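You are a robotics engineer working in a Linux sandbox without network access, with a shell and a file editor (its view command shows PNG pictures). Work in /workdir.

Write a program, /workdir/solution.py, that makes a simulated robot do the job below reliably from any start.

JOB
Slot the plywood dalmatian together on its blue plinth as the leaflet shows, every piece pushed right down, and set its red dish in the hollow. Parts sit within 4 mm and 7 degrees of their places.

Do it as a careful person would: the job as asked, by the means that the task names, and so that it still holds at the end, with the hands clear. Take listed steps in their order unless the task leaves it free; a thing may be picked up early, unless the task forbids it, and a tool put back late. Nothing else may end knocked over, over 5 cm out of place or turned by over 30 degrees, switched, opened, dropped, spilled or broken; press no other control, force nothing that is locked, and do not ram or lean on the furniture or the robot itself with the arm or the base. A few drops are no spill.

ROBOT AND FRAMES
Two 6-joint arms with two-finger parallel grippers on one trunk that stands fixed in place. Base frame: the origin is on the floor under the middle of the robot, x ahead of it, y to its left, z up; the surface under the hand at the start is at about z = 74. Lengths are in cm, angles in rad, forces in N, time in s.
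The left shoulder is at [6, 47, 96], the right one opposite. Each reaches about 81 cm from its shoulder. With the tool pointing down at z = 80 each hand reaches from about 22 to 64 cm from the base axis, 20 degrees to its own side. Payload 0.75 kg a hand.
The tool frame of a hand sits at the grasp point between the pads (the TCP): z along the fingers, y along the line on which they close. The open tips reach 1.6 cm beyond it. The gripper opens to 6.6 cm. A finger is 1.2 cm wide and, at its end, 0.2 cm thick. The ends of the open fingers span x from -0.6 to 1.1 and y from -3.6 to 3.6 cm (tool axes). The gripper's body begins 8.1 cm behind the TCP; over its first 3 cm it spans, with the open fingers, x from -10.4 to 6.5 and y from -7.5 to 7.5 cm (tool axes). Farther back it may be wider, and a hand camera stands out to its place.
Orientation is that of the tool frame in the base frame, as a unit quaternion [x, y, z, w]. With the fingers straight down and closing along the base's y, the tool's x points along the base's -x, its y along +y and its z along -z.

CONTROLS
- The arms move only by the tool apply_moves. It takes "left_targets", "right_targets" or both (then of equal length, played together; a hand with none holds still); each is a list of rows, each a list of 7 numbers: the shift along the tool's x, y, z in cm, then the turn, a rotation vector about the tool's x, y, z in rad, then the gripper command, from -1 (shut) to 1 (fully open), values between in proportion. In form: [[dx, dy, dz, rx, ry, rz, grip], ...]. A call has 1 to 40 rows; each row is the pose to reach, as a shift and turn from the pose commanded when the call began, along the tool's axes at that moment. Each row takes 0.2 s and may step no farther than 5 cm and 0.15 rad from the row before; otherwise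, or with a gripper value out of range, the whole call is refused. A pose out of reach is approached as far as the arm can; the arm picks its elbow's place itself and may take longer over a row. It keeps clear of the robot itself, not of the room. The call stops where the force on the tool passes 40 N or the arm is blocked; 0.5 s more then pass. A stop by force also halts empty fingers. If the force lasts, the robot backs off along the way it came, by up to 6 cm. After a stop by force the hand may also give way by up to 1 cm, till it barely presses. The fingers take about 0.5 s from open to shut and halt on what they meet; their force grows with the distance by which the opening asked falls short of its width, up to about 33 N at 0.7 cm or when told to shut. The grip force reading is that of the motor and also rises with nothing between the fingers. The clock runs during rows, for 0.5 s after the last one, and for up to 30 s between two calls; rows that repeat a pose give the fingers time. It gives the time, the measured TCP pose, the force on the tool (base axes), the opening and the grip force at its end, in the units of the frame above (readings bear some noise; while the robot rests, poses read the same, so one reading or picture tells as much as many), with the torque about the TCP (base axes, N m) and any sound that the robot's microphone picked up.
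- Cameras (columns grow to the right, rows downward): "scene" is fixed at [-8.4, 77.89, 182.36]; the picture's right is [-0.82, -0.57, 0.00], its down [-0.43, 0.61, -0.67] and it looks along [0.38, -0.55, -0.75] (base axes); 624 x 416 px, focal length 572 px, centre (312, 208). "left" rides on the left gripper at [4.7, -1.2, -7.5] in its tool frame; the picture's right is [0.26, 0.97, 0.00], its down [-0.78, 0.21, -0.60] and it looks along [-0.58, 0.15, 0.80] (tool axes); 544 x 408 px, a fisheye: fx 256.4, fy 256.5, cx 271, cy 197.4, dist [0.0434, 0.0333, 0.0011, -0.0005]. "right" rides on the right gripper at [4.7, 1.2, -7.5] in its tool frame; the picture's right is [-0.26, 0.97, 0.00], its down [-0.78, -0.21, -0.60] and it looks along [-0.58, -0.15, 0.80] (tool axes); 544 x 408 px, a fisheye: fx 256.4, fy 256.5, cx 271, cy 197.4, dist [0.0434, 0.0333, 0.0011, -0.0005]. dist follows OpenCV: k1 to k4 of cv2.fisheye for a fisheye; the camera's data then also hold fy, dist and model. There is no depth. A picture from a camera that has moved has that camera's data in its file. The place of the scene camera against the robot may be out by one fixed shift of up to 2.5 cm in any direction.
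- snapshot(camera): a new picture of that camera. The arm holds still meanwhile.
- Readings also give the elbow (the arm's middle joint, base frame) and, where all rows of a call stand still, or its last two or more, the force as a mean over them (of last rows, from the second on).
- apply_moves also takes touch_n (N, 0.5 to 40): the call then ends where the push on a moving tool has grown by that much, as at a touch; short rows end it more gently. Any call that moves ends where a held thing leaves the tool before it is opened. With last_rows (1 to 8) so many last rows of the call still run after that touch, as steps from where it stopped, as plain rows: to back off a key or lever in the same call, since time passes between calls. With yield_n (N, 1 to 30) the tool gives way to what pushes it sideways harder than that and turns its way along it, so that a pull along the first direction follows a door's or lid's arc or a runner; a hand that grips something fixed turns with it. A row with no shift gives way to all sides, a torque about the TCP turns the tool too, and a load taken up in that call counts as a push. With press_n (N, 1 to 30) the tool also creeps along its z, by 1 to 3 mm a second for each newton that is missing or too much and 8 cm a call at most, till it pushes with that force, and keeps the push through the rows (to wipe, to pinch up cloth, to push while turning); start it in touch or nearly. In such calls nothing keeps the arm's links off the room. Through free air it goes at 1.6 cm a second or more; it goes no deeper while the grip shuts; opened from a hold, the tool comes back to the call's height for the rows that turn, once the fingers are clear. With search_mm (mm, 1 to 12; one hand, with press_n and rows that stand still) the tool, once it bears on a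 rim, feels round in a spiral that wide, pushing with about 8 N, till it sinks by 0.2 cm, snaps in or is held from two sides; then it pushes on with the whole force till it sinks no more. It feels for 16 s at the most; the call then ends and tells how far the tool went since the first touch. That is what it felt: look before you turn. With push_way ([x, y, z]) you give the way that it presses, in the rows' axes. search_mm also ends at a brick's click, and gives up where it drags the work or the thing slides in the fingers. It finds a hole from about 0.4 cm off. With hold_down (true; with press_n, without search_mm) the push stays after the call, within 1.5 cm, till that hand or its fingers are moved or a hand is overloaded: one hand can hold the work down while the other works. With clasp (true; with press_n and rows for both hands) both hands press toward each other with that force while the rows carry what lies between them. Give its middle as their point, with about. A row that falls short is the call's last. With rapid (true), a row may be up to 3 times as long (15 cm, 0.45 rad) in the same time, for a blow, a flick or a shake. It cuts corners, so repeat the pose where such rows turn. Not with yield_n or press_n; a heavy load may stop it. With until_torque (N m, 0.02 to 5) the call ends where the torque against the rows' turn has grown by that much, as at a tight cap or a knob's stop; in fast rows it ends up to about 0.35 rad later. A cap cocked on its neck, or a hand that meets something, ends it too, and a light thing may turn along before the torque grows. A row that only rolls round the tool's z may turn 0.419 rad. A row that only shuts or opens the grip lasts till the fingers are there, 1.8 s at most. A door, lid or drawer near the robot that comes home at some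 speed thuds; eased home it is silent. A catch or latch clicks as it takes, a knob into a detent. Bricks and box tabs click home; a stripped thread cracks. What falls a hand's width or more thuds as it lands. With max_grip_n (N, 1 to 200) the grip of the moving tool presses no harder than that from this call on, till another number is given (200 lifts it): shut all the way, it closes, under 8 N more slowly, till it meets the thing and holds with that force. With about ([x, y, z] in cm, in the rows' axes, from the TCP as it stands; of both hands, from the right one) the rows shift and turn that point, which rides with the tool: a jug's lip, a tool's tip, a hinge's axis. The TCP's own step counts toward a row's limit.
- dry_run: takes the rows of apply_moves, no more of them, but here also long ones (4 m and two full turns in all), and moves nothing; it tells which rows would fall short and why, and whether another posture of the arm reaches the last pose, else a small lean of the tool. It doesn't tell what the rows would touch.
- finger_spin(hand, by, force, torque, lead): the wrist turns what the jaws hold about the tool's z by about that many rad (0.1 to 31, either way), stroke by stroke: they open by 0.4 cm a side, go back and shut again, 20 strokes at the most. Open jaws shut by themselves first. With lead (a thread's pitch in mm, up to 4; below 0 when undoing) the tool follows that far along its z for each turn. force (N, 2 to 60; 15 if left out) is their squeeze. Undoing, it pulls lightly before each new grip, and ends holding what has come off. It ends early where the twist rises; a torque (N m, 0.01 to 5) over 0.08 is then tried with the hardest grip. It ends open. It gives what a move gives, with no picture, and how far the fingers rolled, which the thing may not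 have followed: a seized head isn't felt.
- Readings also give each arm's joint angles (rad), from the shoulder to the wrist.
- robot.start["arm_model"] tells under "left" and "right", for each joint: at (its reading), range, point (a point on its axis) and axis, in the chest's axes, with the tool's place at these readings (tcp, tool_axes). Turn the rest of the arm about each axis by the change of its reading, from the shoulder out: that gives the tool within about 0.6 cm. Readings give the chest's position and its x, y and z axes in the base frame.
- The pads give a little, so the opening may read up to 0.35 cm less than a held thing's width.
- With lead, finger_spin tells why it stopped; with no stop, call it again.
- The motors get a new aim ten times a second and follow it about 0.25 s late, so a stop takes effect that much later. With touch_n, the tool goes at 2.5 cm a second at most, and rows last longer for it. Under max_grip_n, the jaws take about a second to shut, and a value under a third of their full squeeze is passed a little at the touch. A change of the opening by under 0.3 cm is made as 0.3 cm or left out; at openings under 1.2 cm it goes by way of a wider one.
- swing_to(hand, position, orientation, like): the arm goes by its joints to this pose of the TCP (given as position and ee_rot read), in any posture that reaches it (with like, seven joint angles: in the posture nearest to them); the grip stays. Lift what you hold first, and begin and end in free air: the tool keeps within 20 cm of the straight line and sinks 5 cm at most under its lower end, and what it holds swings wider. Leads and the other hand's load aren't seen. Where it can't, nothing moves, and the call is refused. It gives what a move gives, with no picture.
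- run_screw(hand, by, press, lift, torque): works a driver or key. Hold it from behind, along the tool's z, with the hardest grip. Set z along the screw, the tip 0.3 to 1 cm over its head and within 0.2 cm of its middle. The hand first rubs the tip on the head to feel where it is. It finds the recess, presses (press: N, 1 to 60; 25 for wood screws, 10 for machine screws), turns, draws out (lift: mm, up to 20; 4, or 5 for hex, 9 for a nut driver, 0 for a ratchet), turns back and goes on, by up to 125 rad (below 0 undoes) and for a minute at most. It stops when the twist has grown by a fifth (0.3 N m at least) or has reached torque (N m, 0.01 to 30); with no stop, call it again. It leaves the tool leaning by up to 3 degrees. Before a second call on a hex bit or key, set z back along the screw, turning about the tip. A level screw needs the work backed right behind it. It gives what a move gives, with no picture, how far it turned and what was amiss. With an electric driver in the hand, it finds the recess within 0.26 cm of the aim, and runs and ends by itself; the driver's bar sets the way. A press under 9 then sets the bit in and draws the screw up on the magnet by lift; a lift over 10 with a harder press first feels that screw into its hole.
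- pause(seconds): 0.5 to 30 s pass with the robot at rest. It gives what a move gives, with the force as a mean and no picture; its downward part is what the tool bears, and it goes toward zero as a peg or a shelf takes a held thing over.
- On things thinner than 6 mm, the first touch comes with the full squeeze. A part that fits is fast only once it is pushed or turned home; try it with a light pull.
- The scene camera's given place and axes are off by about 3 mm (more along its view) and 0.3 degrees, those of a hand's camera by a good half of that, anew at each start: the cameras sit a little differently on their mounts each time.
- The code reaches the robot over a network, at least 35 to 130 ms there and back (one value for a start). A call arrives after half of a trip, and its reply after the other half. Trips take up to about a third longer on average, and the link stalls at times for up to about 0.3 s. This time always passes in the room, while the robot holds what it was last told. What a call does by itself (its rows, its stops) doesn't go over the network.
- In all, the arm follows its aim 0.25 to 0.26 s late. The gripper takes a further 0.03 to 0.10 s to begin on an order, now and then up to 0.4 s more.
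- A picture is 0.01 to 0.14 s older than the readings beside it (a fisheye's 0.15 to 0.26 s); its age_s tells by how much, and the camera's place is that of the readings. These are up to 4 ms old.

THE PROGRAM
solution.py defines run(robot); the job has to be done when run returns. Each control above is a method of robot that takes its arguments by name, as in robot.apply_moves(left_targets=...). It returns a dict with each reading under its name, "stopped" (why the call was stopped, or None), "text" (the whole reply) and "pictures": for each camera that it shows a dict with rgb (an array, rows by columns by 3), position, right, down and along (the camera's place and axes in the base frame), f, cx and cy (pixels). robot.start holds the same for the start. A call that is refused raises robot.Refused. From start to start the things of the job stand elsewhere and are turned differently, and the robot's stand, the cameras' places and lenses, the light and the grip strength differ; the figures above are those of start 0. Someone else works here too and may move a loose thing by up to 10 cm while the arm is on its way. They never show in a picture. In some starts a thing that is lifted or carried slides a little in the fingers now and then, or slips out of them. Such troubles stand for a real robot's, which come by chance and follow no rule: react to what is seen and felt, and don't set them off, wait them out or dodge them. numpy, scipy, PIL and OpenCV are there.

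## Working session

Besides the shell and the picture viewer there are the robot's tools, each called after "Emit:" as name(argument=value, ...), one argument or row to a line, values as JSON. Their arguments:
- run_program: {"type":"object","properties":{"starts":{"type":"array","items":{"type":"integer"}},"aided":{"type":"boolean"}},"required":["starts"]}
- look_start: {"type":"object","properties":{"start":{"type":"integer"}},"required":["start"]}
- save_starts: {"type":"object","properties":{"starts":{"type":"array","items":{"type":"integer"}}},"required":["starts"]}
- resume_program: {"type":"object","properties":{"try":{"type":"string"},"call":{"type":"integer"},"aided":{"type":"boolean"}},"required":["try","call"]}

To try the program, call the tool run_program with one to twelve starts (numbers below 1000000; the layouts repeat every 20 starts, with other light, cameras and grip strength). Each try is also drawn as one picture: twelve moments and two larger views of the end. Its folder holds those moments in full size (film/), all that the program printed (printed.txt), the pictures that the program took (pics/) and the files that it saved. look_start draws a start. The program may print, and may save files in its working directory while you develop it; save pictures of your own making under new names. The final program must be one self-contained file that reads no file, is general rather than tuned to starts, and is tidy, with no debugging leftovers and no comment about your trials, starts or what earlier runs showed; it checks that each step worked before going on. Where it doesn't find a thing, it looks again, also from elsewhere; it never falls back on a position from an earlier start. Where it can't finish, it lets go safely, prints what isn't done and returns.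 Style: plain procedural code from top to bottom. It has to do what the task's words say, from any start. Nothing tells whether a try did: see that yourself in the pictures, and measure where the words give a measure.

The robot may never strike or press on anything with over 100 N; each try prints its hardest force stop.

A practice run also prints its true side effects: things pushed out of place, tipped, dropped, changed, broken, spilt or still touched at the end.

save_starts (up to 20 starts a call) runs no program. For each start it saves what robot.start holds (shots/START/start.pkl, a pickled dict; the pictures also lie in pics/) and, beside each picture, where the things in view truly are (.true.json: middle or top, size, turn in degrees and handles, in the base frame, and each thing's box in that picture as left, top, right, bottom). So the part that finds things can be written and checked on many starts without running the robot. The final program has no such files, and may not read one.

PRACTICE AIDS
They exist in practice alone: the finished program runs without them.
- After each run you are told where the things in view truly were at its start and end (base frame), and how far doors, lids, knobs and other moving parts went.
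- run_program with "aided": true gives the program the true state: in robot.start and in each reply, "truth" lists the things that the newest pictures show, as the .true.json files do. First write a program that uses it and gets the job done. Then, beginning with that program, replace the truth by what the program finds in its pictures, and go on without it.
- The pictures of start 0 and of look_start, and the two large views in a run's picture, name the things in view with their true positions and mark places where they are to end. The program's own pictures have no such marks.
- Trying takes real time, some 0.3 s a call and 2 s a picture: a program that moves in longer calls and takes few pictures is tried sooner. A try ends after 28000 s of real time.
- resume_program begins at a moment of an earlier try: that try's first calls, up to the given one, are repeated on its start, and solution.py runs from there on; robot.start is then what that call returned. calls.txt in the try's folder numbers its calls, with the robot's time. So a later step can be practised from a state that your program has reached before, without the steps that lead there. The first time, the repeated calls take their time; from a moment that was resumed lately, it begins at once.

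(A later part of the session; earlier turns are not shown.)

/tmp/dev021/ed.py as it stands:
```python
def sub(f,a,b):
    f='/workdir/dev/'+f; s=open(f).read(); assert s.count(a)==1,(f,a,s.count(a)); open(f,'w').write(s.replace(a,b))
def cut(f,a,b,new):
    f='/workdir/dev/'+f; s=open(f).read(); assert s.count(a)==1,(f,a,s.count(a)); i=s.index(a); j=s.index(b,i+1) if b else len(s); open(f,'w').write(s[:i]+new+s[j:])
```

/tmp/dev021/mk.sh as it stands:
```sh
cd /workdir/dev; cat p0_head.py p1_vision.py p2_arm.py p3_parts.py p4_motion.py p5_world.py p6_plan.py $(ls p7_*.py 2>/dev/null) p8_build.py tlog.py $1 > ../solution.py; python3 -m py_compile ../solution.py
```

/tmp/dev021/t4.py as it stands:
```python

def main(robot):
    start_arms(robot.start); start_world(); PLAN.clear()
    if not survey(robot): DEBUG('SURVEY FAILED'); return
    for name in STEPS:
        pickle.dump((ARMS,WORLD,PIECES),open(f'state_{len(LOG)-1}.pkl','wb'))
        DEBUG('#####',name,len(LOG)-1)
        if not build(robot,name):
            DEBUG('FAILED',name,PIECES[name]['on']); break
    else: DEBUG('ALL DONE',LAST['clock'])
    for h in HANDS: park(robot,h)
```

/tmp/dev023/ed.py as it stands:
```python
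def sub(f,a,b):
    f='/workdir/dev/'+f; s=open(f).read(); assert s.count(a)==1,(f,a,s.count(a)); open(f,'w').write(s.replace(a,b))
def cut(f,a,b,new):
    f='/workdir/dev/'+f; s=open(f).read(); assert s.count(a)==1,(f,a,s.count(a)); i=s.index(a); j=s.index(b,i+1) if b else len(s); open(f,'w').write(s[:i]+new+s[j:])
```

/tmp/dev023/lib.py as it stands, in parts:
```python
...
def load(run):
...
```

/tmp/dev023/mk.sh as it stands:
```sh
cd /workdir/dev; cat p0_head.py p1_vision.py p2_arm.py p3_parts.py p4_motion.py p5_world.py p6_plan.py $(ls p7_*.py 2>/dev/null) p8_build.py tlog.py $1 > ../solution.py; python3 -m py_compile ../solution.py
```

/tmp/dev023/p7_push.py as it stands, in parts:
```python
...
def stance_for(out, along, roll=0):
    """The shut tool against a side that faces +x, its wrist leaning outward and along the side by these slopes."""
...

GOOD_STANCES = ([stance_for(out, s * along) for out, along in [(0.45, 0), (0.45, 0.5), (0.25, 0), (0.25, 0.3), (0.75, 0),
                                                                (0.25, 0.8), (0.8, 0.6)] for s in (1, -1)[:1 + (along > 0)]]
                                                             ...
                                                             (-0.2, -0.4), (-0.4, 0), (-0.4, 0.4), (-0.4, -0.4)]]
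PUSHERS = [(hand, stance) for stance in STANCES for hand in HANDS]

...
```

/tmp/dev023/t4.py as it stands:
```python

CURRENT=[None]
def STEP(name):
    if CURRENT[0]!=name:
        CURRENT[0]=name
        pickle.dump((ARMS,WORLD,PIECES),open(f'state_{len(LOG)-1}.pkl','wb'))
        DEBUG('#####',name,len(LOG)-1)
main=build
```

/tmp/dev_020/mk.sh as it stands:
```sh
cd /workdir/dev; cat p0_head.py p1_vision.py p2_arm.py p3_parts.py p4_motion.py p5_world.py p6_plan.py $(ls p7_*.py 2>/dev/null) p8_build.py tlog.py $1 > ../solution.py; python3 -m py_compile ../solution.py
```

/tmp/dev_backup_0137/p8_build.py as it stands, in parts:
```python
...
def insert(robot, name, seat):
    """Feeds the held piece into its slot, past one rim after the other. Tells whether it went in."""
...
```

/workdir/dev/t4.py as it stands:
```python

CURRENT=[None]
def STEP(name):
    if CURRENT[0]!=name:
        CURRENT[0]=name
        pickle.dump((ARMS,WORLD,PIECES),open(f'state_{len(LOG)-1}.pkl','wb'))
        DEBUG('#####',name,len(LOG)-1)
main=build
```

```bash
cd /workdir && cat > /tmp/dg.py <<'E'
import pickle,numpy as np,glob,re
rows=[]
for d in sorted(glob.glob('/workdir/runs/019_*')+glob.glob('/workdir/runs/02[0-9]_*')):
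    try: L=pickle.load(open(d+'/log.pkl','rb'))
    except Exception: continue
    cur=None
    for k,(t,r,c) in enumerate(L):
        if t!='apply_moves': continue
        w,f=r['right_gripper_width'],r['right_grasp_force']
        tr=[x for x in r.get('truth',[]) if 'dish' in x['name']]
        if 3.5<w<4.8 and f>8:
            if cur is None: cur=dict(run=d[14:],k=k,w=[],f=f,t0=r['clock'],dz=[])
            cur['w'].append(w)
            if tr: cur['dz'].append(round(r['right_position'][2]-tr[0]['centre'][2],1))
        elif cur:
            print(cur['run'],cur['k'],'w',cur['w'][0],cur['w'][min(1,len(cur['w'])-1)],min(cur['w']),cur['w'][-1],'f',cur['f'],'dz',cur['dz'][:5],'dur',round(r['clock']-cur['t0']),'SLIP' if w<3.5 else ''); cur=None
E
python3 /tmp/dg.py
```

```text
019_start11 109 w 4.22 4.22 4.13 4.13 f 14.6 dz [2.2, 2.2, 2.4, 2.3, 2.3] dur 76 
019_start15 144 w 4.25 4.22 4.13 4.13 f 13.5 dz [1.9, 1.8, 2.0, 2.0, 2.1] dur 31 
019_start5 44 w 4.25 4.2 4.15 4.15 f 12.7 dz [1.9, 1.9, 2.2, 2.1, 2.1] dur 22 
020_start0 265 w 4.26 4.22 4.22 4.22 f 12.5 dz [1.9, 1.8] dur 4 SLIP
020_start0 279 w 4.16 4.16 4.16 4.16 f 12.4 dz [1.8, 1.8] dur 6 SLIP
020_start1 100 w 4.25 4.14 4.12 4.12 f 12.1 dz [1.6, 1.6, 1.8, 1.8, 1.8] dur 65 
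020_start12 216 w 4.16 4.16 4.16 4.16 f 14.4 dz [1.7, 1.7, 1.8, 1.8, 1.8] dur 31 
020_start17 218 w 4.19 4.14 4.14 4.14 f 12.4 dz [1.7, 1.9, 2.0, 2.1, 2.0] dur 21 
020_start19 126 w 4.24 4.16 4.12 4.12 f 15.9 dz [2.0, 2.1, 1.9, 1.9, 1.9] dur 29 
020_start2 181 w 4.22 4.22 4.15 4.15 f 15.1 dz [1.9, 1.9, 1.6, 1.6, 1.6] dur 23 
020_start3 76 w 4.26 4.25 4.17 4.17 f 12.7 dz [2.0, 2.0, 2.3, 2.3, 2.4] dur 25 
020_start4 120 w 4.26 4.25 4.11 4.11 f 12.5 dz [2.0, 2.0, 2.0, 2.1, 2.2] dur 195 
020_start6 98 w 4.26 4.24 4.18 4.18 f 12.5 dz [2.0, 2.1, 1.8, 1.8, 1.8] dur 17 
021_start0 130 w 4.22 4.22 4.13 4.13 f 12.3 dz [1.9, 1.8, 2.1, 2.1, 2.0] dur 27 
021_start10 117 w 4.25 4.25 4.13 4.13 f 14.3 dz [2.1, 2.1, 2.3, 2.2, 2.3] dur 206 
021_start12 286 w 4.19 4.19 4.13 4.13 f 12.7 dz [1.8, 1.8, 1.8, 1.7, 1.8] dur 67 
021_start12 321 w 4.29 4.29 4.13 4.13 f 14.2 dz [1.7, 1.6, 1.8, 1.8, 1.7] dur 108 
021_start12 382 w 4.32 4.32 4.32 4.32 f 13.2 dz [1.8, 1.7, 1.8, 1.8, 1.8] dur 19 
021_start13 150 w 4.26 4.22 4.21 4.21 f 12.8 dz [1.8, 1.8, 2.0, 2.1, 2.1] dur 27 
021_start14 75 w 4.25 4.22 4.14 4.14 f 14.5 dz [1.8, 1.8, 1.9, 1.9, 1.9] dur 23 
021_start16 176 w 4.23 4.15 4.15 4.15 f 13.0 dz [1.9, 1.9, 1.6, 1.6, 1.6] dur 22 
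021_start18 102 w 4.15 4.15 4.11 4.11 f 15.5 dz [1.7, 1.7, 1.9, 1.8, 1.9] dur 30 
021_start4 105 w 4.25 4.25 4.2 4.2 f 12.3 dz [1.9, 1.9, 1.9, 1.9, 1.9] dur 23 
021_start6 155 w 4.26 4.22 4.14 4.14 f 16.0 dz [1.9, 2.0, 1.8, 1.7, 1.7] dur 19 
021_start7 81 w 4.25 4.14 4.14 4.14 f 15.3 dz [2.0, 2.1, 1.8, 1.8, 1.8] dur 32 
021_start8 73 w 4.24 4.14 4.13 4.13 f 12.0 dz [2.0, 1.9, 2.0, 2.1, 2.0] dur 16 
021_start9 81 w 4.23 4.18 4.12 4.12 f 14.2 dz [1.7, 1.7, 1.7, 1.6, 1.5] dur 437 
022_start10 78 w 4.21 4.21 4.13 4.13 f 19.7 dz [1.8, 1.7, 2.3, 2.3, 2.3] dur 25 
022_start10 96 w 4.1 4.1 4.1 4.1 f 19.5 dz [2.2, 2.3, 2.2, 2.2, 2.2] dur 30 
022_start10 118 w 4.1 4.1 4.1 4.1 f 19.6 dz [2.2, 2.3, 2.3, 2.3, 2.2] dur 66 
022_start10 151 w 4.1 4.1 4.1 4.1 f 19.1 dz [2.0, 2.0, 2.1, 2.0, 2.1] dur 34 
022_start10 171 w 4.1 4.1 4.1 4.1 f 19.5 dz [1.9, 1.9, 1.3, 1.3, 1.4] dur 28 
022_start10 190 w 4.13 4.13 4.13 4.13 f 20.0 dz [1.8, 1.7] dur 10 SLIP
022_start3 66 w 4.22 4.2 4.12 4.12 f 15.8 dz [1.9, 2.1, 2.5, 2.5, 2.5] dur 24 
022_start3 86 w 4.12 4.12 4.12 4.12 f 17.5 dz [2.2, 2.3, 2.2, 2.2, 2.2] dur 20 
022_start3 105 w 4.12 4.12 4.12 4.12 f 18.2 dz [2.5, 2.5, 2.6, 2.5, 2.5] dur 76 
022_start3 140 w 4.11 4.11 4.11 4.12 f 18.4 dz [2.3, 2.3, 2.3, 2.3, 2.3] dur 20 
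022_start3 159 w 4.12 4.12 4.12 4.12 f 18.2 dz [2.6, 2.5, 2.1, 2.1, 2.0] dur 38 
022_start3 179 w 4.12 4.12 4.12 4.12 f 16.1 dz [2.0, 2.0, 2.4, 2.5, 2.5] dur 33 
022_start4 115 w 4.24 4.17 4.14 4.14 f 18.4 dz [1.8, 1.9, 1.8, 1.9, 1.8] dur 21 
022_start4 132 w 4.12 4.12 4.11 4.12 f 18.7 dz [2.0, 2.0, 2.0, 2.0, 1.9] dur 27 
022_start4 151 w 4.11 4.11 4.11 4.12 f 19.3 dz [1.9, 1.9, 2.0, 1.9, 1.9] dur 69 
022_start4 183 w 4.18 4.18 4.14 4.14 f 17.7 dz [2.0, 2.0, 2.0, 2.0, 2.0] dur 15 
022_start4 203 w 4.12 4.12 4.11 4.11 f 18.9 dz [1.8, 1.9, 1.7, 1.7, 1.8] dur 42 
022_start4 231 w 4.28 4.28 4.2 4.2 f 17.9 dz [2.0, 2.1, 2.1, 2.0, 2.0] dur 26 
022_start9 84 w 4.21 4.15 4.15 4.15 f 18.5 dz [1.7, 1.7, 1.5, 1.5, 1.6] dur 24 
022_start9 104 w 4.41 4.41 4.41 4.41 f 18.8 dz [1.0, 0.9, 1.0, 0.9, 1.0] dur 19 
022_start9 122 w 4.29 4.26 4.12 4.12 f 19.3 dz [1.1, 1.2, 1.2, 1.2, 1.1] dur 40 
022_start9 147 w 4.44 4.44 4.44 4.44 f 19.1 dz [1.0, 1.0, 1.0, 1.0, 1.0] dur 17 
022_start9 166 w 4.12 4.12 4.12 4.12 f 19.8 dz [1.2, 1.2, 1.3, 1.4, 1.3] dur 37 
022_start9 187 w 4.29 4.29 4.12 4.12 f 18.8 dz [1.7, 1.6, 1.5, 1.5, 1.5] dur 56 
023_start0 48 w 4.22 4.19 4.19 4.19 f 17.4 dz [1.7, 1.8, 2.2, 2.3, 2.2] dur 28 
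023_start1 102 w 4.21 4.12 4.12 4.12 f 18.9 dz [1.7, 1.8, 1.9, 1.9, 1.9] dur 24 
023_start10 76 w 4.21 4.13 4.13 4.13 f 19.3 dz [1.8, 1.7, 2.3, 2.4, 2.4] dur 42 
023_start12 136 w 4.16 4.13 4.13 4.13 f 17.9 dz [1.9, 2.0, 1.8, 1.9, 1.8] dur 26 
023_start2 118 w 4.22 4.22 4.22 4.22 f 17.7 dz [1.9, 1.9, 1.4, 1.5, 1.5] dur 18 
023_start3 66 w 4.25 4.24 4.12 4.12 f 15.5 dz [2.0, 2.0, 2.5, 2.5, 2.5] dur 48 
023_start4 117 w 4.24 4.24 4.18 4.18 f 17.7 dz [1.8, 1.8, 1.9, 1.9, 1.9] dur 20 
023_start5 102 w 4.25 4.22 4.1 4.1 f 17.4 dz [1.9, 2.0, 2.1, 2.1, 2.0] dur 40 
023_start6 95 w 4.22 4.22 4.19 4.19 f 18.9 dz [2.0, 2.0, 1.7, 1.7, 1.8] dur 25 
023_start7 85 w 4.25 4.21 4.1 4.14 f 17.9 dz [1.8, 1.8, 1.6, 1.6, 1.6] dur 18 
023_start8 71 w 4.19 4.13 4.13 4.13 f 19.0 dz [2.0, 2.0, 2.1, 2.0, 2.1] dur 20 
023_start9 89 w 4.23 4.18 4.15 4.15 f 17.4 dz [1.7, 1.6, 1.5, 1.6, 1.5] dur 25 
025_start10 86 w 4.21 4.13 4.13 4.13 f 19.6 dz [1.8, 1.7, 2.4] dur 12 
025_start10 113 w 4.1 4.1 4.1 4.1 f 19.3 dz [1.8, 1.8, 2.3, 2.3, 2.2] dur 40 
025_start10 135 w 4.1 4.1 4.1 4.1 f 19.6 dz [1.9, 2.0, 2.0] dur 6 
025_start3 64 w 4.24 4.18 4.18 4.18 f 15.8 dz [2.0, 2.0, 2.5] dur 7 
025_start3 90 w 4.24 4.24 4.15 4.15 f 16.1 dz [1.7, 1.8, 2.5, 2.5, 2.5] dur 38 
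025_start3 120 w 4.14 4.14 4.14 4.14 f 17.9 dz [2.6, 2.7, 2.5] dur 6 
025_start9 90 w 4.21 4.21 4.21 4.21 f 18.4 dz [1.7, 1.7, 1.7] dur 6 
025_start9 115 w 4.41 4.41 4.41 4.44 f 18.0 dz [1.2, 1.2, 1.0, 1.1, 1.1] dur 24 
025_start9 133 w 4.38 4.38 4.38 4.38 f 18.8 dz [1.1, 1.1, 1.2] dur 7 
025_start9 158 w 4.15 4.15 4.15 4.15 f 19.1 dz [1.3, 1.3, 1.0, 1.2, 1.2] dur 29 
025_start9 178 w 4.44 4.44 4.44 4.44 f 17.8 dz [1.0, 1.0, 1.2] dur 7 
025_start9 204 w 4.41 4.41 4.41 4.41 f 17.9 dz [1.1, 1.1, 0.9, 1.0, 1.0] dur 28 
025_start9 224 w 4.41 4.41 4.41 4.41 f 18.3 dz [1.0, 1.0, 1.1] dur 6 
```

```bash
cd /workdir && python3 - <<'E'
import sys; sys.path.insert(0,'/workdir/dev')
from ed import *
cut('p7_push.py','GOOD_STANCES = (','PUSHERS =','''# In the awkward stances a finger's slanted flank bears on the plinth's top edge and presses the plinth down.
GOOD_STANCES = ([stance_for(*slopes) for slopes in [(0.45, 0), (0.45, 0.5), (0.45, -0.5), (0.25, 0), (0.75, 0),
                                                    (0.4, 0.25), (0.4, -0.25), (0.45, 0.75), (0.45, -0.75)]]
                + [stance_for(out, 0, roll) for out in (0.45, 0.3) for roll in (60, -60, 110, -110)])
STANCES = GOOD_STANCES + [stance_for(out, side * along) for out, along in [
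    (-0.01, 0), (0.2, 0.35), (0.25, 0.8), (0, 0.5), (-0.2, 0), (-0.2, 0.4), (-0.4, 0), (-0.4, 0.4)]
    for side in (1, -1)[:1 + (along > 0)]]
''')
E
(python3 dev/simpush.py 0 1 2 3 4 5 6 7 8 9 > /tmp/sp_b0.txt &  python3 dev/simpush.py 10 11 12 13 14 15 16 17 18 19 > /tmp/sp_b1.txt; wait) 2>&1 | grep real; cat /tmp/sp_b0.txt /tmp/sp_b1.txt | cut -c1-230
```

```text
0 13+3s [119.] lee 3.0 0.0 4 l7.5 r3.75 l6.75 l2.25 [  34.74   -3.63 -172.58] [('bone', 5.2), ('ears', 5.7), ('collar', 5.9)]
1 12+3s [109.] lee 1.9 0.2 5 l8.25 l6.75 l12 l2.25 r0.75 [34.08  0.88  7.92] [('tail', 2.8), ('backbone', 4.6), ('head', 6.0)]
2 15+4s [159.] lee 3.0 0.6 5 l9 r5.25 l8.25 r6 [tail]l7.5 [42.35 -8.44 -1.52] [('backbone', 3.8), ('ears', 5.1), ('tail', 5.2)]
3 11+3s [76.] lee 1.2 0.6 4 l3.75 r3.75 r1.5 l8.25 [32.56 -2.46 35.18] [('tail', 6.2), ('ears', 7.6), ('backbone', 8.9)]
4 14+3s [139.] lee 2.2 0.3 5 l9 l3 l10.5 l5.25 l0.75 [35.09 -2.97  5.8 ] [('backbone', 3.6), ('head', 4.9), ('tail', 5.4)]
5 14+3s [76.] lee 3.8 1.0 2 l2.25 l8.25 [36.05 -3.2  33.91] [('tail', 5.0), ('backbone', 5.5), ('ears', 6.2)]
6 13+3s [114.] lee 4.4 1.2 3 l6 l3 l1.5 [  35.43   -2.97 -178.07] [('bone', 5.0), ('head', 5.1), ('front legs', 5.7)]
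7 14+3s [91.] lee 2.3 1.1 3 l8.25 r4.5 l6.75 [35.76 -2.5  40.14] [('tail', 4.6), ('ears', 5.7), ('backbone', 6.1)]
8 12+3s [90.] lee 3.2 1.1 3 l6 l6.75 l4.5 [26.42  3.83 77.61] [('tail', 3.4), ('backbone', 5.0), ('ears', 5.4)]
9 13+3s [88.] lee 1.6 0.4 5 r4.5 l9 l3.75 l8.25 r0.75 [33.82 -0.38 12.58] [('tail', 4.0), ('backbone', 5.6), ('head', 6.1)]
10 13+3s [138.] lee 3.4 -0.0 4 r4.5 l8.25 l9 l0.75 [36.49 -0.49  7.43] [('tail', 2.7), ('backbone', 3.6), ('head', 5.1)]
11 15+3s [185.] lee 2.2 -0.6 5 l9.75 r3.75 l6.75 l1.5 l2.25 [  34.86    2.69 -178.13] [('dish', 3.4), ('head', 4.8), ('ears', 5.4)]
12 15+4s [363.] lee 3.2 -0.6 9 l7.5 r4.5 r3.75 l7.5 l3.75 [front legs]r4.5 [collar]l6.75 [rump]r6 [tail]l9.75 [ 38.06  -7.79 -89.65] [('backbone', 1.3), ('rump', 2.9), ('hind legs', 3.5)]
13 13+3s [89.] lee 2.8 1.6 4 l9.75 l7.5 l9.75 l5.25 [33.11 -1.74  7.63] [('tail', 5.4), ('backbone', 6.5), ('rump', 7.3)]
14 12+3s [91.] lee 4.2 0.9 3 r2.25 l9 l6 [36.22 -3.59 27.7 ] [('backbone', 4.4), ('tail', 5.2), ('head', 6.9)]
15 11+3s [149.] lee 2.8 0.3 5 l9.75 l5.25 l9 l6 l0.75 [31.93  3.04 11.27] [('tail', 2.0), ('backbone', 4.2), ('head', 5.8)]
16 14+4s [177.] lee 3.6 0.1 8 r6 l5.25 r5.25 l4.5 l3.75 l0.75 r9 r1.5 [38.11 -1.14 65.04] [('tail', 2.3), ('backbone', 4.9), ('ears', 5.0)]
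17 14+3s [228.] lee 2.4 1.0 6 r8.25 l3 l9.75 r3.75 l4.5 l8.25 [  40.49   -1.24 -184.61] [('ears', 3.3), ('dish', 3.5), ('front legs', 4.4)]
18 11+3s [89.] lee 2.1 0.6 3 l6 l6 l12 [32.26  0.4   1.68] [('tail', 4.1), ('backbone', 6.2), ('head', 7.9)]
19 13+3s [250.] lee 2.2 0.7 4 r3 l8.25 l6 l0.75 [40.43 -0.78  7.09] [('backbone', 0.7), ('tail', 0.7), ('head', 2.8)]
```

```bash
cd /workdir && sh dev/mk.sh t4.py && mkdir -p /tmp/dev026 && cp dev/*.py /tmp/dev026/
```

```text
(no output)
```

Emit:
run_program(
  starts=[5,11,12,13,14,15,16,17,18,19,20,29],
  aided=true,
)

```text
start 5: the program ran to its end; ended at 958 s after 486 calls; force stops 0; side effects: none; picture: runs/026_start5/film.png
truly, at the start (base frame, cm): blue dog plinth middle [43.3, 2.6, 75.4], turned 10.0 degrees; hind legs middle [51.8, 43.7, 80.7], turned -90.0 degrees; front legs middle [51.8, 35.5, 80.7], turned -90.0 degrees; rump middle [51.8, 28.3, 77.9], turned -90.0 degrees; large rib middle [44.3, 43.6, 78.2], turned -90.0 degrees; small rib middle [44.3, 35.7, 77.4], turned -90.0 degrees; large rib middle [44.3, 28.4, 78.2], turned -90.0 degrees; black ears middle [36.8, 43.7, 77.3], turned -90.0 degrees; large rib middle [36.8, 35.4, 78.2], turned -90.0 degrees; small rib middle [36.8, 28.3, 77.4], turned -90.0 degrees; backbone middle [52.5, -26.8, 78.4], turned -93.0 degrees; dog head middle [45.3, -20.2, 78.5], turned -93.0 degrees; dog tail middle [44.9, -28.6, 78.5], turned -93.0 degrees; red collar middle [44.6, -34.8, 77.7], turned -93.0 degrees; plywood bone middle [37.8, -19.8, 76.7], turned -93.0 degrees; toy dog dish middle [38.2, -31.0, 76.4], turned -93.0 degrees
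truly, at the end (base frame, cm): blue dog plinth middle [36.6, -3.8, 75.4], turned 28.0 degrees; hind legs middle [42.7, -0.6, 81.1], turned 118.0 degrees; front legs middle [31.0, -6.8, 81.1], turned -62.0 degrees; rump middle [44.6, 0.4, 85.3], turned -62.0 degrees; large rib middle [32.9, -5.8, 84.8], turned 119.0 degrees; small rib middle [38.8, -2.7, 85.2], turned -62.0 degrees; large rib middle [34.9, -4.8, 84.8], turned -62.0 degrees; black ears middle [28.6, -8.1, 94.2], turned 118.0 degrees; large rib middle [36.8, -3.7, 84.8], turned 118.0 degrees; small rib middle [40.7, -1.7, 85.2], turned 118.0 degrees; backbone middle [36.3, -4.0, 86.0], turned 28.0 degrees; dog head middle [27.2, -8.9, 92.5], turned 28.0 degrees; dog tail middle [45.0, 0.6, 89.1], turned 28.0 degrees; red collar middle [28.9, -8.0, 89.1], turned -62.0 degrees; plywood bone middle [25.2, -10.0, 93.5], turned -62.0 degrees; toy dog dish middle [28.3, -12.0, 77.4], turned 53.0 degrees
The dog is built and its dish is set.

start 11: the program ran to its end; ended at 1109 s after 563 calls; force stops 0; side effects: none; picture: runs/026_start11/film.png
truly, at the start (base frame, cm): blue dog plinth middle [45.7, 14.6, 75.4], turned -134.0 degrees; hind legs middle [51.8, 53.7, 80.7], turned -90.0 degrees; front legs middle [51.8, 45.5, 80.7], turned -90.0 degrees; rump middle [51.8, 38.3, 77.9], turned -90.0 degrees; large rib middle [44.3, 53.7, 78.2], turned -90.0 degrees; small rib middle [44.3, 45.7, 77.4], turned -90.0 degrees; large rib middle [44.3, 38.5, 78.2], turned -90.0 degrees; black ears middle [36.8, 53.7, 77.3], turned -90.0 degrees; large rib middle [36.8, 45.5, 78.2], turned -90.0 degrees; small rib middle [36.8, 38.3, 77.4], turned -90.0 degrees; backbone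 middle [52.3, -15.6, 78.4], turned -89.0 degrees; dog head middle [44.7, -9.6, 78.5], turned -89.0 degrees; dog tail middle [44.8, -18.0, 78.5], turned -89.0 degrees; red collar middle [44.9, -24.2, 77.7], turned -89.0 degrees; plywood bone middle [37.2, -9.7, 76.7], turned -89.0 degrees; toy dog dish middle [38.2, -20.8, 76.4], turned -89.0 degrees
truly, at the end (base frame, cm): blue dog plinth middle [36.0, 3.3, 75.3], turned -176.0 degrees; hind legs middle [29.2, 2.9, 81.0], turned 94.0 degrees; front legs middle [42.3, 3.7, 81.1], turned 94.0 degrees; rump middle [26.9, 2.7, 85.2], turned -87.0 degrees; large rib middle [40.1, 3.5, 84.7], turned 93.0 degrees; small rib middle [33.5, 3.1, 85.1], turned 93.0 degrees; large rib middle [37.9, 3.4, 84.7], turned 93.0 degrees; black ears middle [44.9, 3.8, 94.2], turned 93.0 degrees; large rib middle [35.7, 3.3, 84.7], turned 93.0 degrees; small rib middle [31.3, 3.0, 85.1], turned 93.0 degrees; backbone middle [36.3, 3.3, 85.9], turned -177.0 degrees; dog head middle [46.5, 3.9, 92.5], turned -176.0 degrees; dog tail middle [26.4, 2.7, 88.9], turned -177.0 degrees; red collar middle [44.6, 3.8, 89.1], turned -86.0 degrees; plywood bone middle [48.7, 4.0, 93.5], turned -86.0 degrees; toy dog dish middle [46.9, 7.3, 77.4], turned -137.0 degrees
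The dog is built and its dish is set.

start 12: the program ran to its end; ended at 1358 s after 673 calls; force stops 0; side effects: none; picture: runs/026_start12/film.png
truly, at the start (base frame, cm): blue dog plinth middle [52.7, 3.1, 75.4], turned -148.0 degrees; hind legs middle [61.8, 43.7, 80.7], turned -90.0 degrees; front legs middle [61.8, 35.5, 80.7], turned -90.0 degrees; rump middle [61.8, 28.3, 77.9], turned -90.0 degrees; large rib middle [54.3, 43.6, 78.2], turned -90.0 degrees; small rib middle [54.3, 35.7, 77.4], turned -90.0 degrees; large rib middle [54.3, 28.4, 78.2], turned -90.0 degrees; black ears middle [46.8, 43.7, 77.3], turned -90.0 degrees; large rib middle [46.8, 35.4, 78.2], turned -90.0 degrees; small rib middle [46.8, 28.3, 77.4], turned -90.0 degrees; backbone middle [64.6, -25.0, 78.4], turned -92.0 degrees; dog head middle [57.3, -18.6, 78.5], turned -92.0 degrees; dog tail middle [57.0, -26.9, 78.5], turned -92.0 degrees; red collar middle [56.7, -33.2, 77.7], turned -92.0 degrees; plywood bone middle [49.8, -18.3, 76.7], turned -92.0 degrees; toy dog dish middle [50.3, -29.5, 76.4], turned -92.0 degrees
truly, at the end (base frame, cm): blue dog plinth middle [39.4, -10.6, 75.4], turned -92.0 degrees; hind legs middle [39.2, -17.4, 81.1], turned -2.0 degrees; front legs middle [39.6, -4.2, 81.1], turned -2.0 degrees; rump middle [39.1, -19.6, 85.3], turned -2.0 degrees; large rib middle [39.5, -6.4, 84.8], turned -2.0 degrees; small rib middle [39.3, -13.0, 85.2], turned -2.0 degrees; large rib middle [39.5, -8.6, 84.8], turned -2.0 degrees; black ears middle [39.7, -1.5, 94.2], turned -2.0 degrees; large rib middle [39.4, -10.8, 84.8], turned 178.0 degrees; small rib middle [39.3, -15.2, 85.2], turned -2.0 degrees;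 backbone middle [39.4, -10.2, 86.0], turned -92.0 degrees; dog head middle [39.8, 0.0, 92.5], turned -92.0 degrees; dog tail middle [39.1, -20.1, 89.1], turned -92.0 degrees; red collar middle [39.7, -1.8, 89.2], turned 178.0 degrees; plywood bone middle [39.9, 2.3, 93.5], turned 179.0 degrees; toy dog dish middle [36.5, 0.7, 77.4], turned -2.0 degrees
The dog is built and its dish is set.

start 13: the program ran to its end; ended at 1144 s after 628 calls; force stops 0; side effects: none; picture: runs/026_start13/film.png
truly, at the start (base frame, cm): blue dog plinth middle [39.3, 9.4, 75.4], turned -106.0 degrees; hind legs middle [46.8, 48.7, 80.7], turned -90.0 degrees; front legs middle [46.8, 40.5, 80.7], turned -90.0 degrees; rump middle [46.8, 33.3, 77.9], turned -90.0 degrees; large rib middle [39.3, 48.7, 78.2], turned -90.0 degrees; small rib middle [39.3, 40.7, 77.4], turned -90.0 degrees; large rib middle [39.3, 33.5, 78.2], turned -90.0 degrees; black ears middle [31.8, 48.7, 77.3], turned -90.0 degrees; large rib middle [31.8, 40.5, 78.2], turned -90.0 degrees; small rib middle [31.8, 33.3, 77.4], turned -90.0 degrees; backbone middle [48.4, -21.2, 78.4], turned -86.0 degrees; dog head middle [40.5, -15.5, 78.5], turned -86.0 degrees; red collar middle [41.4, -30.1, 77.7], turned -86.0 degrees; plywood bone middle [33.0, -16.0, 76.7], turned -86.0 degrees; toy dog dish middle [34.6, -27.1, 76.4], turned -86.0 degrees; rib holder middle [38.5, 41.5, 75.2], turned -90.0 degrees
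truly, at the end (base frame, cm): blue dog plinth middle [33.3, -2.1, 75.4], turned 8.0 degrees; hind legs middle [40.1, -1.2, 81.1], turned -82.0 degrees; front legs middle [27.0, -3.0, 81.1], turned 98.0 degrees; rump middle [42.3, -0.9, 85.3], turned -83.0 degrees; large rib middle [29.2, -2.7, 84.8], turned 98.0 degrees; small rib middle [35.7, -1.8, 85.2], turned -82.0 degrees; large rib middle [31.4, -2.4, 84.8], turned 98.0 degrees; black ears middle [24.3, -3.3, 94.2], turned 98.0 degrees; large rib middle [33.6, -2.1, 84.8], turned -84.0 degrees; small rib middle [37.9, -1.5, 85.2], turned -82.0 degrees; backbone middle [33.0, -2.2, 86.0], turned 8.0 degrees; dog head middle [22.8, -3.6, 92.5], turned 8.0 degrees; dog tail middle [42.8, -0.8, 89.1], turned 7.0 degrees; red collar middle [24.7, -3.3, 89.1], turned -82.0 degrees; plywood bone middle [20.6, -3.9, 93.5], turned -83.0 degrees; toy dog dish middle [22.7, -6.9, 77.4], turned 112.0 degrees
The dog is built and its dish is set.

start 14: the program ran to its end; ended at 1110 s after 582 calls; force stops 0; side effects: none; picture: runs/026_start14/film.png
truly, at the start (base frame, cm): blue dog plinth middle [42.5, 5.5, 75.4], turned -37.0 degrees; hind legs middle [51.8, 43.7, 80.7], turned -90.0 degrees; front legs middle [51.8, 35.5, 80.7], turned -90.0 degrees; rump middle [51.8, 28.3, 77.9], turned -90.0 degrees; large rib middle [44.3, 43.6, 78.2], turned -90.0 degrees; small rib middle [44.3, 35.7, 77.4], turned -90.0 degrees; large rib middle [44.3, 28.4, 78.2], turned -90.0 degrees; black ears middle [36.8, 43.7, 77.3], turned -90.0 degrees; large rib middle [36.8, 35.4, 78.2], turned -90.0 degrees; small rib middle [36.8, 28.3, 77.4], turned -90.0 degrees; backbone middle [53.2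, -24.8, 78.4], turned -88.0 degrees; dog head middle [45.4, -18.9, 78.5], turned -88.0 degrees; dog tail middle [45.8, -27.3, 78.5], turned -88.0 degrees; red collar middle [46.0, -33.5, 77.7], turned -88.0 degrees; plywood bone middle [37.9, -19.2, 76.7], turned -88.0 degrees; toy dog dish middle [39.3, -30.4, 76.4], turned -88.0 degrees
truly, at the end (base frame, cm): blue dog plinth middle [37.2, -3.0, 75.4], turned 18.0 degrees; hind legs middle [43.7, -0.9, 81.1], turned 108.0 degrees; front legs middle [31.2, -5.0, 81.1], turned -72.0 degrees; rump middle [45.8, -0.2, 85.3], turned -72.0 degrees; large rib middle [33.2, -4.3, 84.8], turned 108.0 degrees; small rib middle [39.5, -2.3, 85.2], turned 108.0 degrees; large rib middle [35.3, -3.6, 84.8], turned 108.0 degrees; black ears middle [28.6, -5.8, 94.2], turned -72.0 degrees; large rib middle [37.4, -2.9, 84.8], turned 109.0 degrees; small rib middle [41.6, -1.6, 85.2], turned 108.0 degrees; backbone middle [36.9, -3.1, 86.0], turned 18.0 degrees; dog head middle [27.1, -6.3, 92.5], turned 17.0 degrees; dog tail middle [46.2, -0.1, 89.1], turned 19.0 degrees; red collar middle [28.9, -5.7, 89.1], turned -72.0 degrees; plywood bone middle [25.0, -7.0, 93.5], turned -72.0 degrees; toy dog dish middle [27.6, -9.6, 77.4], turned 62.0 degrees
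The dog is built and its dish is set.

start 15: the program ran to its end; ended at 1108 s after 569 calls; force stops 0; side effects: none; picture: runs/026_start15/film.png
truly, at the start (base frame, cm): blue dog plinth middle [41.7, 16.5, 75.4], turned -92.0 degrees; hind legs middle [46.8, 53.7, 80.7], turned -90.0 degrees; front legs middle [46.8, 45.5, 80.7], turned -90.0 degrees; rump middle [46.8, 38.3, 77.9], turned -90.0 degrees; large rib middle [39.3, 53.6, 78.2], turned -90.0 degrees; small rib middle [39.3, 45.7, 77.4], turned -90.0 degrees; large rib middle [39.3, 38.4, 78.2], turned -90.0 degrees; black ears middle [31.8, 53.7, 77.3], turned -90.0 degrees; large rib middle [31.8, 45.4, 78.2], turned -90.0 degrees; small rib middle [31.8, 38.3, 77.4], turned -90.0 degrees; backbone middle [47.3, -14.1, 78.4], turned -82.0 degrees; dog head middle [39.0, -9.1, 78.5], turned -82.0 degrees; dog tail middle [40.2, -17.4, 78.5], turned -82.0 degrees; red collar middle [41.2, -23.6, 77.7], turned -82.0 degrees; plywood bone middle [31.6, -10.2, 76.7], turned -82.0 degrees; toy dog dish middle [34.1, -21.1, 76.4], turned -82.0 degrees
truly, at the end (base frame, cm): blue dog plinth middle [32.7, 2.8, 75.4], turned 13.0 degrees; hind legs middle [39.3, 4.3, 81.1], turned 103.0 degrees; front legs middle [26.4, 1.4, 81.1], turned 103.0 degrees; rump middle [41.5, 4.8, 85.3], turned 103.0 degrees; large rib middle [28.6, 1.9, 84.8], turned 104.0 degrees; small rib middle [35.0, 3.3, 85.2], turned 103.0 degrees; large rib middle [30.7, 2.4, 84.8], turned 103.0 degrees; black ears middle [23.7, 0.8, 94.2], turned 103.0 degrees; large rib middle [32.9, 2.9, 84.8], turned 103.0 degrees; small rib middle [37.2, 3.8, 85.2], turned 103.0 degrees; backbone middle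 [32.3, 2.7, 86.0], turned 13.0 degrees; dog head middle [22.2, 0.5, 92.5], turned 13.0 degrees; dog tail middle [42.0, 4.9, 89.1], turned 13.0 degrees; red collar middle [24.1, 0.9, 89.1], turned -77.0 degrees; plywood bone middle [20.0, 0.0, 93.5], turned -77.0 degrees; toy dog dish middle [22.5, -2.9, 77.4], turned -80.0 degrees
The dog is built and its dish is set.

start 16: the program ran to its end; ended at 1192 s after 600 calls; force stops 0; side effects: none; picture: runs/026_start16/film.png
truly, at the start (base frame, cm): blue dog plinth middle [49.2, -4.0, 75.4], turned 178.0 degrees; hind legs middle [56.8, 38.7, 80.7], turned -90.0 degrees; front legs middle [56.8, 30.5, 80.7], turned -90.0 degrees; rump middle [56.8, 23.3, 77.9], turned -90.0 degrees; large rib middle [49.3, 38.6, 78.2], turned -90.0 degrees; small rib middle [49.3, 30.7, 77.4], turned -90.0 degrees; large rib middle [49.3, 23.4, 78.2], turned -90.0 degrees; black ears middle [41.8, 38.7, 77.3], turned -90.0 degrees; large rib middle [41.8, 30.4, 78.2], turned -90.0 degrees; small rib middle [41.8, 23.3, 77.4], turned -90.0 degrees; backbone middle [56.8, -31.8, 78.4], turned -92.0 degrees; dog head middle [49.5, -25.4, 78.5], turned -92.0 degrees; dog tail middle [49.3, -33.8, 78.5], turned -92.0 degrees; red collar middle [49.1, -40.0, 77.7], turned -92.0 degrees; plywood bone middle [42.0, -25.1, 76.7], turned -92.0 degrees; toy dog dish middle [42.6, -36.3, 76.4], turned -92.0 degrees
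truly, at the end (base frame, cm): blue dog plinth middle [34.7, -0.4, 75.4], turned 74.0 degrees; hind legs middle [36.5, 6.2, 81.1], turned -16.0 degrees; front legs middle [33.0, -6.5, 81.1], turned -16.0 degrees; rump middle [37.0, 8.4, 85.3], turned -15.0 degrees; large rib middle [33.6, -4.4, 84.8], turned 165.0 degrees; small rib middle [35.3, 1.9, 85.2], turned -15.0 degrees; large rib middle [34.2, -2.3, 84.8], turned -14.0 degrees; black ears middle [32.3, -9.2, 94.2], turned 165.0 degrees; large rib middle [34.7, -0.2, 84.8], turned 165.0 degrees; small rib middle [35.9, 4.1, 85.2], turned -15.0 degrees; backbone middle [34.6, -0.7, 86.0], turned 75.0 degrees; dog head middle [31.9, -10.7, 92.5], turned 75.0 degrees; dog tail middle [37.2, 8.8, 89.1], turned 74.0 degrees; red collar middle [32.4, -8.8, 89.1], turned 165.0 degrees; plywood bone middle [31.3, -12.9, 93.5], turned 164.0 degrees; toy dog dish middle [34.8, -12.0, 77.4], turned -18.0 degrees
The dog is built and its dish is set.

start 17: the program ran to its end; ended at 1220 s after 617 calls; force stops 1, the hardest at 40 N; side effects: none; picture: runs/026_start17/film.png
truly, at the start (base frame, cm): blue dog plinth middle [49.5, 8.6, 75.4], turned -127.0 degrees; hind legs middle [56.8, 48.7, 80.7], turned -90.0 degrees; front legs middle [56.8, 40.5, 80.7], turned -90.0 degrees; rump middle [56.8, 33.3, 77.9], turned -90.0 degrees; large rib middle [49.3, 48.6, 78.2], turned -90.0 degrees; small rib middle [49.3, 40.7, 77.4], turned -90.0 degrees; large rib middle [49.3, 33.4, 78.2], turned -90.0 degrees; black ears middle [41.8, 48.7, 77.3], turned -90.0 degrees; large rib middle [41.8, 40.4, 78.2], turned -90.0 degrees; small rib middle [41.8, 33.3, 77.4], turned -90.0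 degrees; backbone middle [56.9, -23.6, 78.4], turned -99.0 degrees; dog head middle [50.5, -16.3, 78.5], turned -99.0 degrees; dog tail middle [49.2, -24.6, 78.5], turned -99.0 degrees; red collar middle [48.2, -30.8, 77.7], turned -99.0 degrees; plywood bone middle [43.0, -15.2, 76.7], turned -99.0 degrees; toy dog dish middle [42.2, -26.4, 76.4], turned -99.0 degrees
truly, at the end (base frame, cm): blue dog plinth middle [37.2, 8.1, 75.4], turned 70.0 degrees; hind legs middle [39.5, 14.5, 81.1], turned 160.0 degrees; front legs middle [35.0, 2.1, 81.1], turned 160.0 degrees; rump middle [40.2, 16.6, 85.3], turned -20.0 degrees; large rib middle [35.8, 4.1, 84.8], turned 161.0 degrees; small rib middle [38.0, 10.4, 85.2], turned 161.0 degrees; large rib middle [36.5, 6.2, 84.8], turned 161.0 degrees; black ears middle [34.3, -0.6, 94.2], turned 160.0 degrees; large rib middle [37.3, 8.3, 84.8], turned 163.0 degrees; small rib middle [38.7, 12.4, 85.2], turned 161.0 degrees; backbone middle [37.1, 7.7, 86.0], turned 71.0 degrees; dog head middle [33.8, -2.0, 92.5], turned 70.0 degrees; dog tail middle [40.4, 17.0, 89.1], turned 70.0 degrees; red collar middle [34.3, -0.2, 89.1], turned 160.0 degrees; plywood bone middle [33.1, -4.1, 93.5], turned 161.0 degrees; toy dog dish middle [36.5, -3.6, 77.4], turned -22.0 degrees
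The dog is built and its dish is set.

start 18: the program ran to its end; ended at 1124 s after 587 calls; force stops 0; side effects: none; picture: runs/026_start18/film.png
truly, at the start (base frame, cm): blue dog plinth middle [37.4, 9.4, 75.4], turned -91.0 degrees; hind legs middle [47.3, 48.7, 80.7], turned -89.0 degrees; front legs middle [47.5, 40.5, 80.7], turned -89.0 degrees; rump middle [47.6, 33.3, 77.9], turned -89.0 degrees; large rib middle [39.8, 48.5, 78.2], turned -89.0 degrees; small rib middle [40.0, 40.5, 77.4], turned -89.0 degrees; large rib middle [40.1, 33.3, 78.2], turned -89.0 degrees; black ears middle [32.3, 48.5, 77.3], turned -89.0 degrees; large rib middle [32.5, 40.2, 78.2], turned -89.0 degrees; small rib middle [32.6, 33.0, 77.4], turned -89.0 degrees; backbone middle [47.7, -19.5, 78.4], turned -84.0 degrees; dog head middle [39.6, -14.1, 78.5], turned -84.0 degrees; dog tail middle [40.4, -22.5, 78.5], turned -84.0 degrees; red collar middle [41.0, -28.7, 77.7], turned -84.0 degrees; plywood bone middle [32.1, -14.8, 76.7], turned -84.0 degrees; toy dog dish middle [34.1, -25.9, 76.4], turned -84.0 degrees
truly, at the end (base frame, cm): blue dog plinth middle [33.4, -0.9, 75.4], turned 5.0 degrees; hind legs middle [40.2, -0.4, 81.1], turned 95.0 degrees; front legs middle [27.0, -1.5, 81.1], turned 95.0 degrees; rump middle [42.4, -0.2, 85.3], turned -86.0 degrees; large rib middle [29.2, -1.3, 84.8], turned 95.0 degrees; small rib middle [35.8, -0.7, 85.2], turned 95.0 degrees; large rib middle [31.4, -1.1, 84.8], turned 95.0 degrees; black ears middle [21.2, 25.2, 76.1], turned 96.0 degrees; large rib middle [33.6, -0.9, 84.8], turned 95.0 degrees; small rib middle [38.0, -0.6, 85.2], turned 95.0 degrees; backbone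 middle [33.0, -1.0, 86.0], turned 5.0 degrees; dog head middle [22.8, -2.1, 92.5], turned 5.0 degrees; dog tail middle [42.8, -0.2, 89.1], turned 5.0 degrees; red collar middle [24.7, -1.7, 89.2], turned -85.0 degrees; plywood bone middle [20.6, -2.4, 93.5], turned -84.0 degrees; toy dog dish middle [22.5, -5.1, 77.4], turned 112.0 degrees
Not done: ears

start 19: the program ran to its end; ended at 1349 s after 649 calls; force stops 0; side effects: none; picture: runs/026_start19/film.png
truly, at the start (base frame, cm): blue dog plinth middle [43.6, 10.0, 75.4], turned -62.0 degrees; hind legs middle [56.8, 48.7, 80.7], turned -90.0 degrees; front legs middle [56.8, 40.5, 80.7], turned -90.0 degrees; rump middle [56.8, 33.3, 77.9], turned -90.0 degrees; large rib middle [49.3, 48.6, 78.2], turned -90.0 degrees; small rib middle [49.3, 40.7, 77.4], turned -90.0 degrees; large rib middle [49.3, 33.4, 78.2], turned -90.0 degrees; black ears middle [41.8, 48.7, 77.3], turned -90.0 degrees; large rib middle [41.8, 40.4, 78.2], turned -90.0 degrees; small rib middle [41.8, 33.3, 77.4], turned -90.0 degrees; backbone middle [57.7, -20.3, 78.4], turned -89.0 degrees; dog head middle [50.1, -14.2, 78.5], turned -89.0 degrees; dog tail middle [50.2, -22.6, 78.5], turned -89.0 degrees; red collar middle [50.4, -28.9, 77.7], turned -89.0 degrees; plywood bone middle [42.6, -14.4, 76.7], turned -89.0 degrees; toy dog dish middle [43.7, -25.6, 76.4], turned -89.0 degrees
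truly, at the end (base frame, cm): blue dog plinth middle [40.4, -1.6, 75.3], turned 9.0 degrees; hind legs middle [47.1, -0.4, 81.1], turned 99.0 degrees; front legs middle [34.1, -2.6, 81.0], turned -81.0 degrees; rump middle [49.2, -0.1, 85.3], turned -80.0 degrees; large rib middle [36.2, -2.2, 84.7], turned 100.0 degrees; small rib middle [42.7, -1.1, 85.1], turned 100.0 degrees; large rib middle [38.4, -1.9, 84.7], turned 100.0 degrees; black ears middle [31.4, -3.6, 94.0], turned 101.0 degrees; large rib middle [40.5, -1.5, 84.7], turned 99.0 degrees; small rib middle [44.9, -0.8, 85.1], turned 100.0 degrees; backbone middle [40.0, -1.6, 85.9], turned 10.0 degrees; dog head middle [29.9, -3.7, 92.3], turned 11.0 degrees; dog tail middle [49.7, 0.0, 89.1], turned 9.0 degrees; red collar middle [31.7, -3.1, 89.0], turned -80.0 degrees; plywood bone middle [27.6, -4.2, 93.3], turned -79.0 degrees; toy dog dish middle [30.0, -6.6, 77.2], turned 38.0 degrees
The dog is built and its dish is set.

start 20: the program ran to its end; ended at 1000 s after 534 calls; force stops 0; side effects: none; picture: runs/026_start20/film.png
truly, at the start (base frame, cm): blue dog plinth middle [44.3, 3.8, 75.4], turned -140.0 degrees; hind legs middle [51.8, 43.7, 80.7], turned -90.0 degrees; front legs middle [51.8, 35.5, 80.7], turned -90.0 degrees; rump middle [51.8, 28.3, 77.9], turned -90.0 degrees; large rib middle [44.3, 43.6, 78.2], turned -90.0 degrees; small rib middle [44.3, 35.7, 77.4], turned -90.0 degrees; large rib middle [44.3, 28.4, 78.2], turned -90.0 degrees; black ears middle [36.8, 43.7, 77.3], turned -90.0 degrees; large rib middle [36.8, 35.4, 78.2], turned -90.0 degrees; small rib middle [36.8, 28.3, 77.4], turned -90.0 degrees; backbone middle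 [52.9, -26.5, 78.4], turned -92.0 degrees; dog head middle [45.6, -20.0, 78.5], turned -92.0 degrees; dog tail middle [45.3, -28.4, 78.5], turned -92.0 degrees; red collar middle [45.0, -34.6, 77.7], turned -92.0 degrees; plywood bone middle [38.1, -19.6, 76.7], turned -92.0 degrees; toy dog dish middle [38.6, -30.9, 76.4], turned -92.0 degrees
truly, at the end (base frame, cm): blue dog plinth middle [29.0, 3.4, 75.4], turned 87.0 degrees; hind legs middle [29.3, 10.2, 81.1], turned -3.0 degrees; front legs middle [28.7, -3.0, 81.1], turned 177.0 degrees; rump middle [29.3, 12.4, 85.3], turned -2.0 degrees; large rib middle [28.8, -0.8, 84.8], turned 178.0 degrees; small rib middle [29.1, 5.8, 85.2], turned -2.0 degrees; large rib middle [28.9, 1.4, 84.8], turned 178.0 degrees; black ears middle [28.6, -5.7, 94.2], turned 178.0 degrees; large rib middle [29.0, 3.6, 84.8], turned 178.0 degrees; small rib middle [29.1, 8.0, 85.2], turned -2.0 degrees; backbone middle [28.9, 3.0, 86.0], turned 88.0 degrees; dog head middle [28.6, -7.2, 92.5], turned 87.0 degrees; dog tail middle [29.3, 12.9, 89.1], turned 87.0 degrees; red collar middle [28.6, -5.4, 89.2], turned 178.0 degrees; plywood bone middle [28.4, -9.5, 93.5], turned 177.0 degrees; toy dog dish middle [31.7, -8.0, 77.4], turned -27.0 degrees
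The dog is built and its dish is set.

start 29: the program ran to its end; ended at 972 s after 522 calls; force stops 0; side effects: none; picture: runs/026_start29/film.png
truly, at the start (base frame, cm): blue dog plinth middle [35.9, 9.0, 75.4], turned -79.0 degrees; hind legs middle [46.8, 48.7, 80.7], turned -90.0 degrees; front legs middle [46.8, 40.5, 80.7], turned -90.0 degrees; rump middle [46.8, 33.3, 77.9], turned -90.0 degrees; large rib middle [39.3, 48.6, 78.2], turned -90.0 degrees; small rib middle [39.3, 40.7, 77.4], turned -90.0 degrees; large rib middle [39.3, 33.4, 78.2], turned -90.0 degrees; black ears middle [31.8, 48.7, 77.3], turned -90.0 degrees; large rib middle [31.8, 40.4, 78.2], turned -90.0 degrees; small rib middle [31.8, 33.3, 77.4], turned -90.0 degrees; backbone middle [49.2, -22.4, 78.4], turned -96.0 degrees; dog head middle [42.4, -15.5, 78.5], turned -96.0 degrees; dog tail middle [41.5, -23.8, 78.5], turned -96.0 degrees; red collar middle [40.9, -30.0, 77.7], turned -96.0 degrees; plywood bone middle [34.9, -14.7, 76.7], turned -96.0 degrees; toy dog dish middle [34.7, -26.0, 76.4], turned -96.0 degrees
truly, at the end (base frame, cm): blue dog plinth middle [33.2, -0.8, 75.4], turned -5.0 degrees; hind legs middle [39.9, -1.3, 81.1], turned -94.0 degrees; front legs middle [26.8, -0.3, 81.1], turned -95.0 degrees; rump middle [42.1, -1.5, 85.3], turned 86.0 degrees; large rib middle [29.0, -0.4, 84.8], turned 86.0 degrees; small rib middle [35.5, -0.9, 85.2], turned -94.0 degrees; large rib middle [31.2, -0.6, 84.8], turned 86.0 degrees; black ears middle [24.1, -0.5, 94.2], turned -94.0 degrees; large rib middle [33.4, -0.8, 84.8], turned 86.0 degrees; small rib middle [37.8, -1.1, 85.2], turned -94.0 degrees; backbone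 middle [32.8, -0.8, 86.0], turned -4.0 degrees; dog head middle [22.5, -0.3, 92.5], turned -4.0 degrees; dog tail middle [42.6, -1.5, 89.1], turned -5.0 degrees; red collar middle [24.4, -0.2, 89.2], turned -94.0 degrees; plywood bone middle [20.3, -0.2, 93.5], turned -95.0 degrees; toy dog dish middle [21.7, -3.2, 77.4], turned -113.0 degrees
The dog is built and its dish is set.
```

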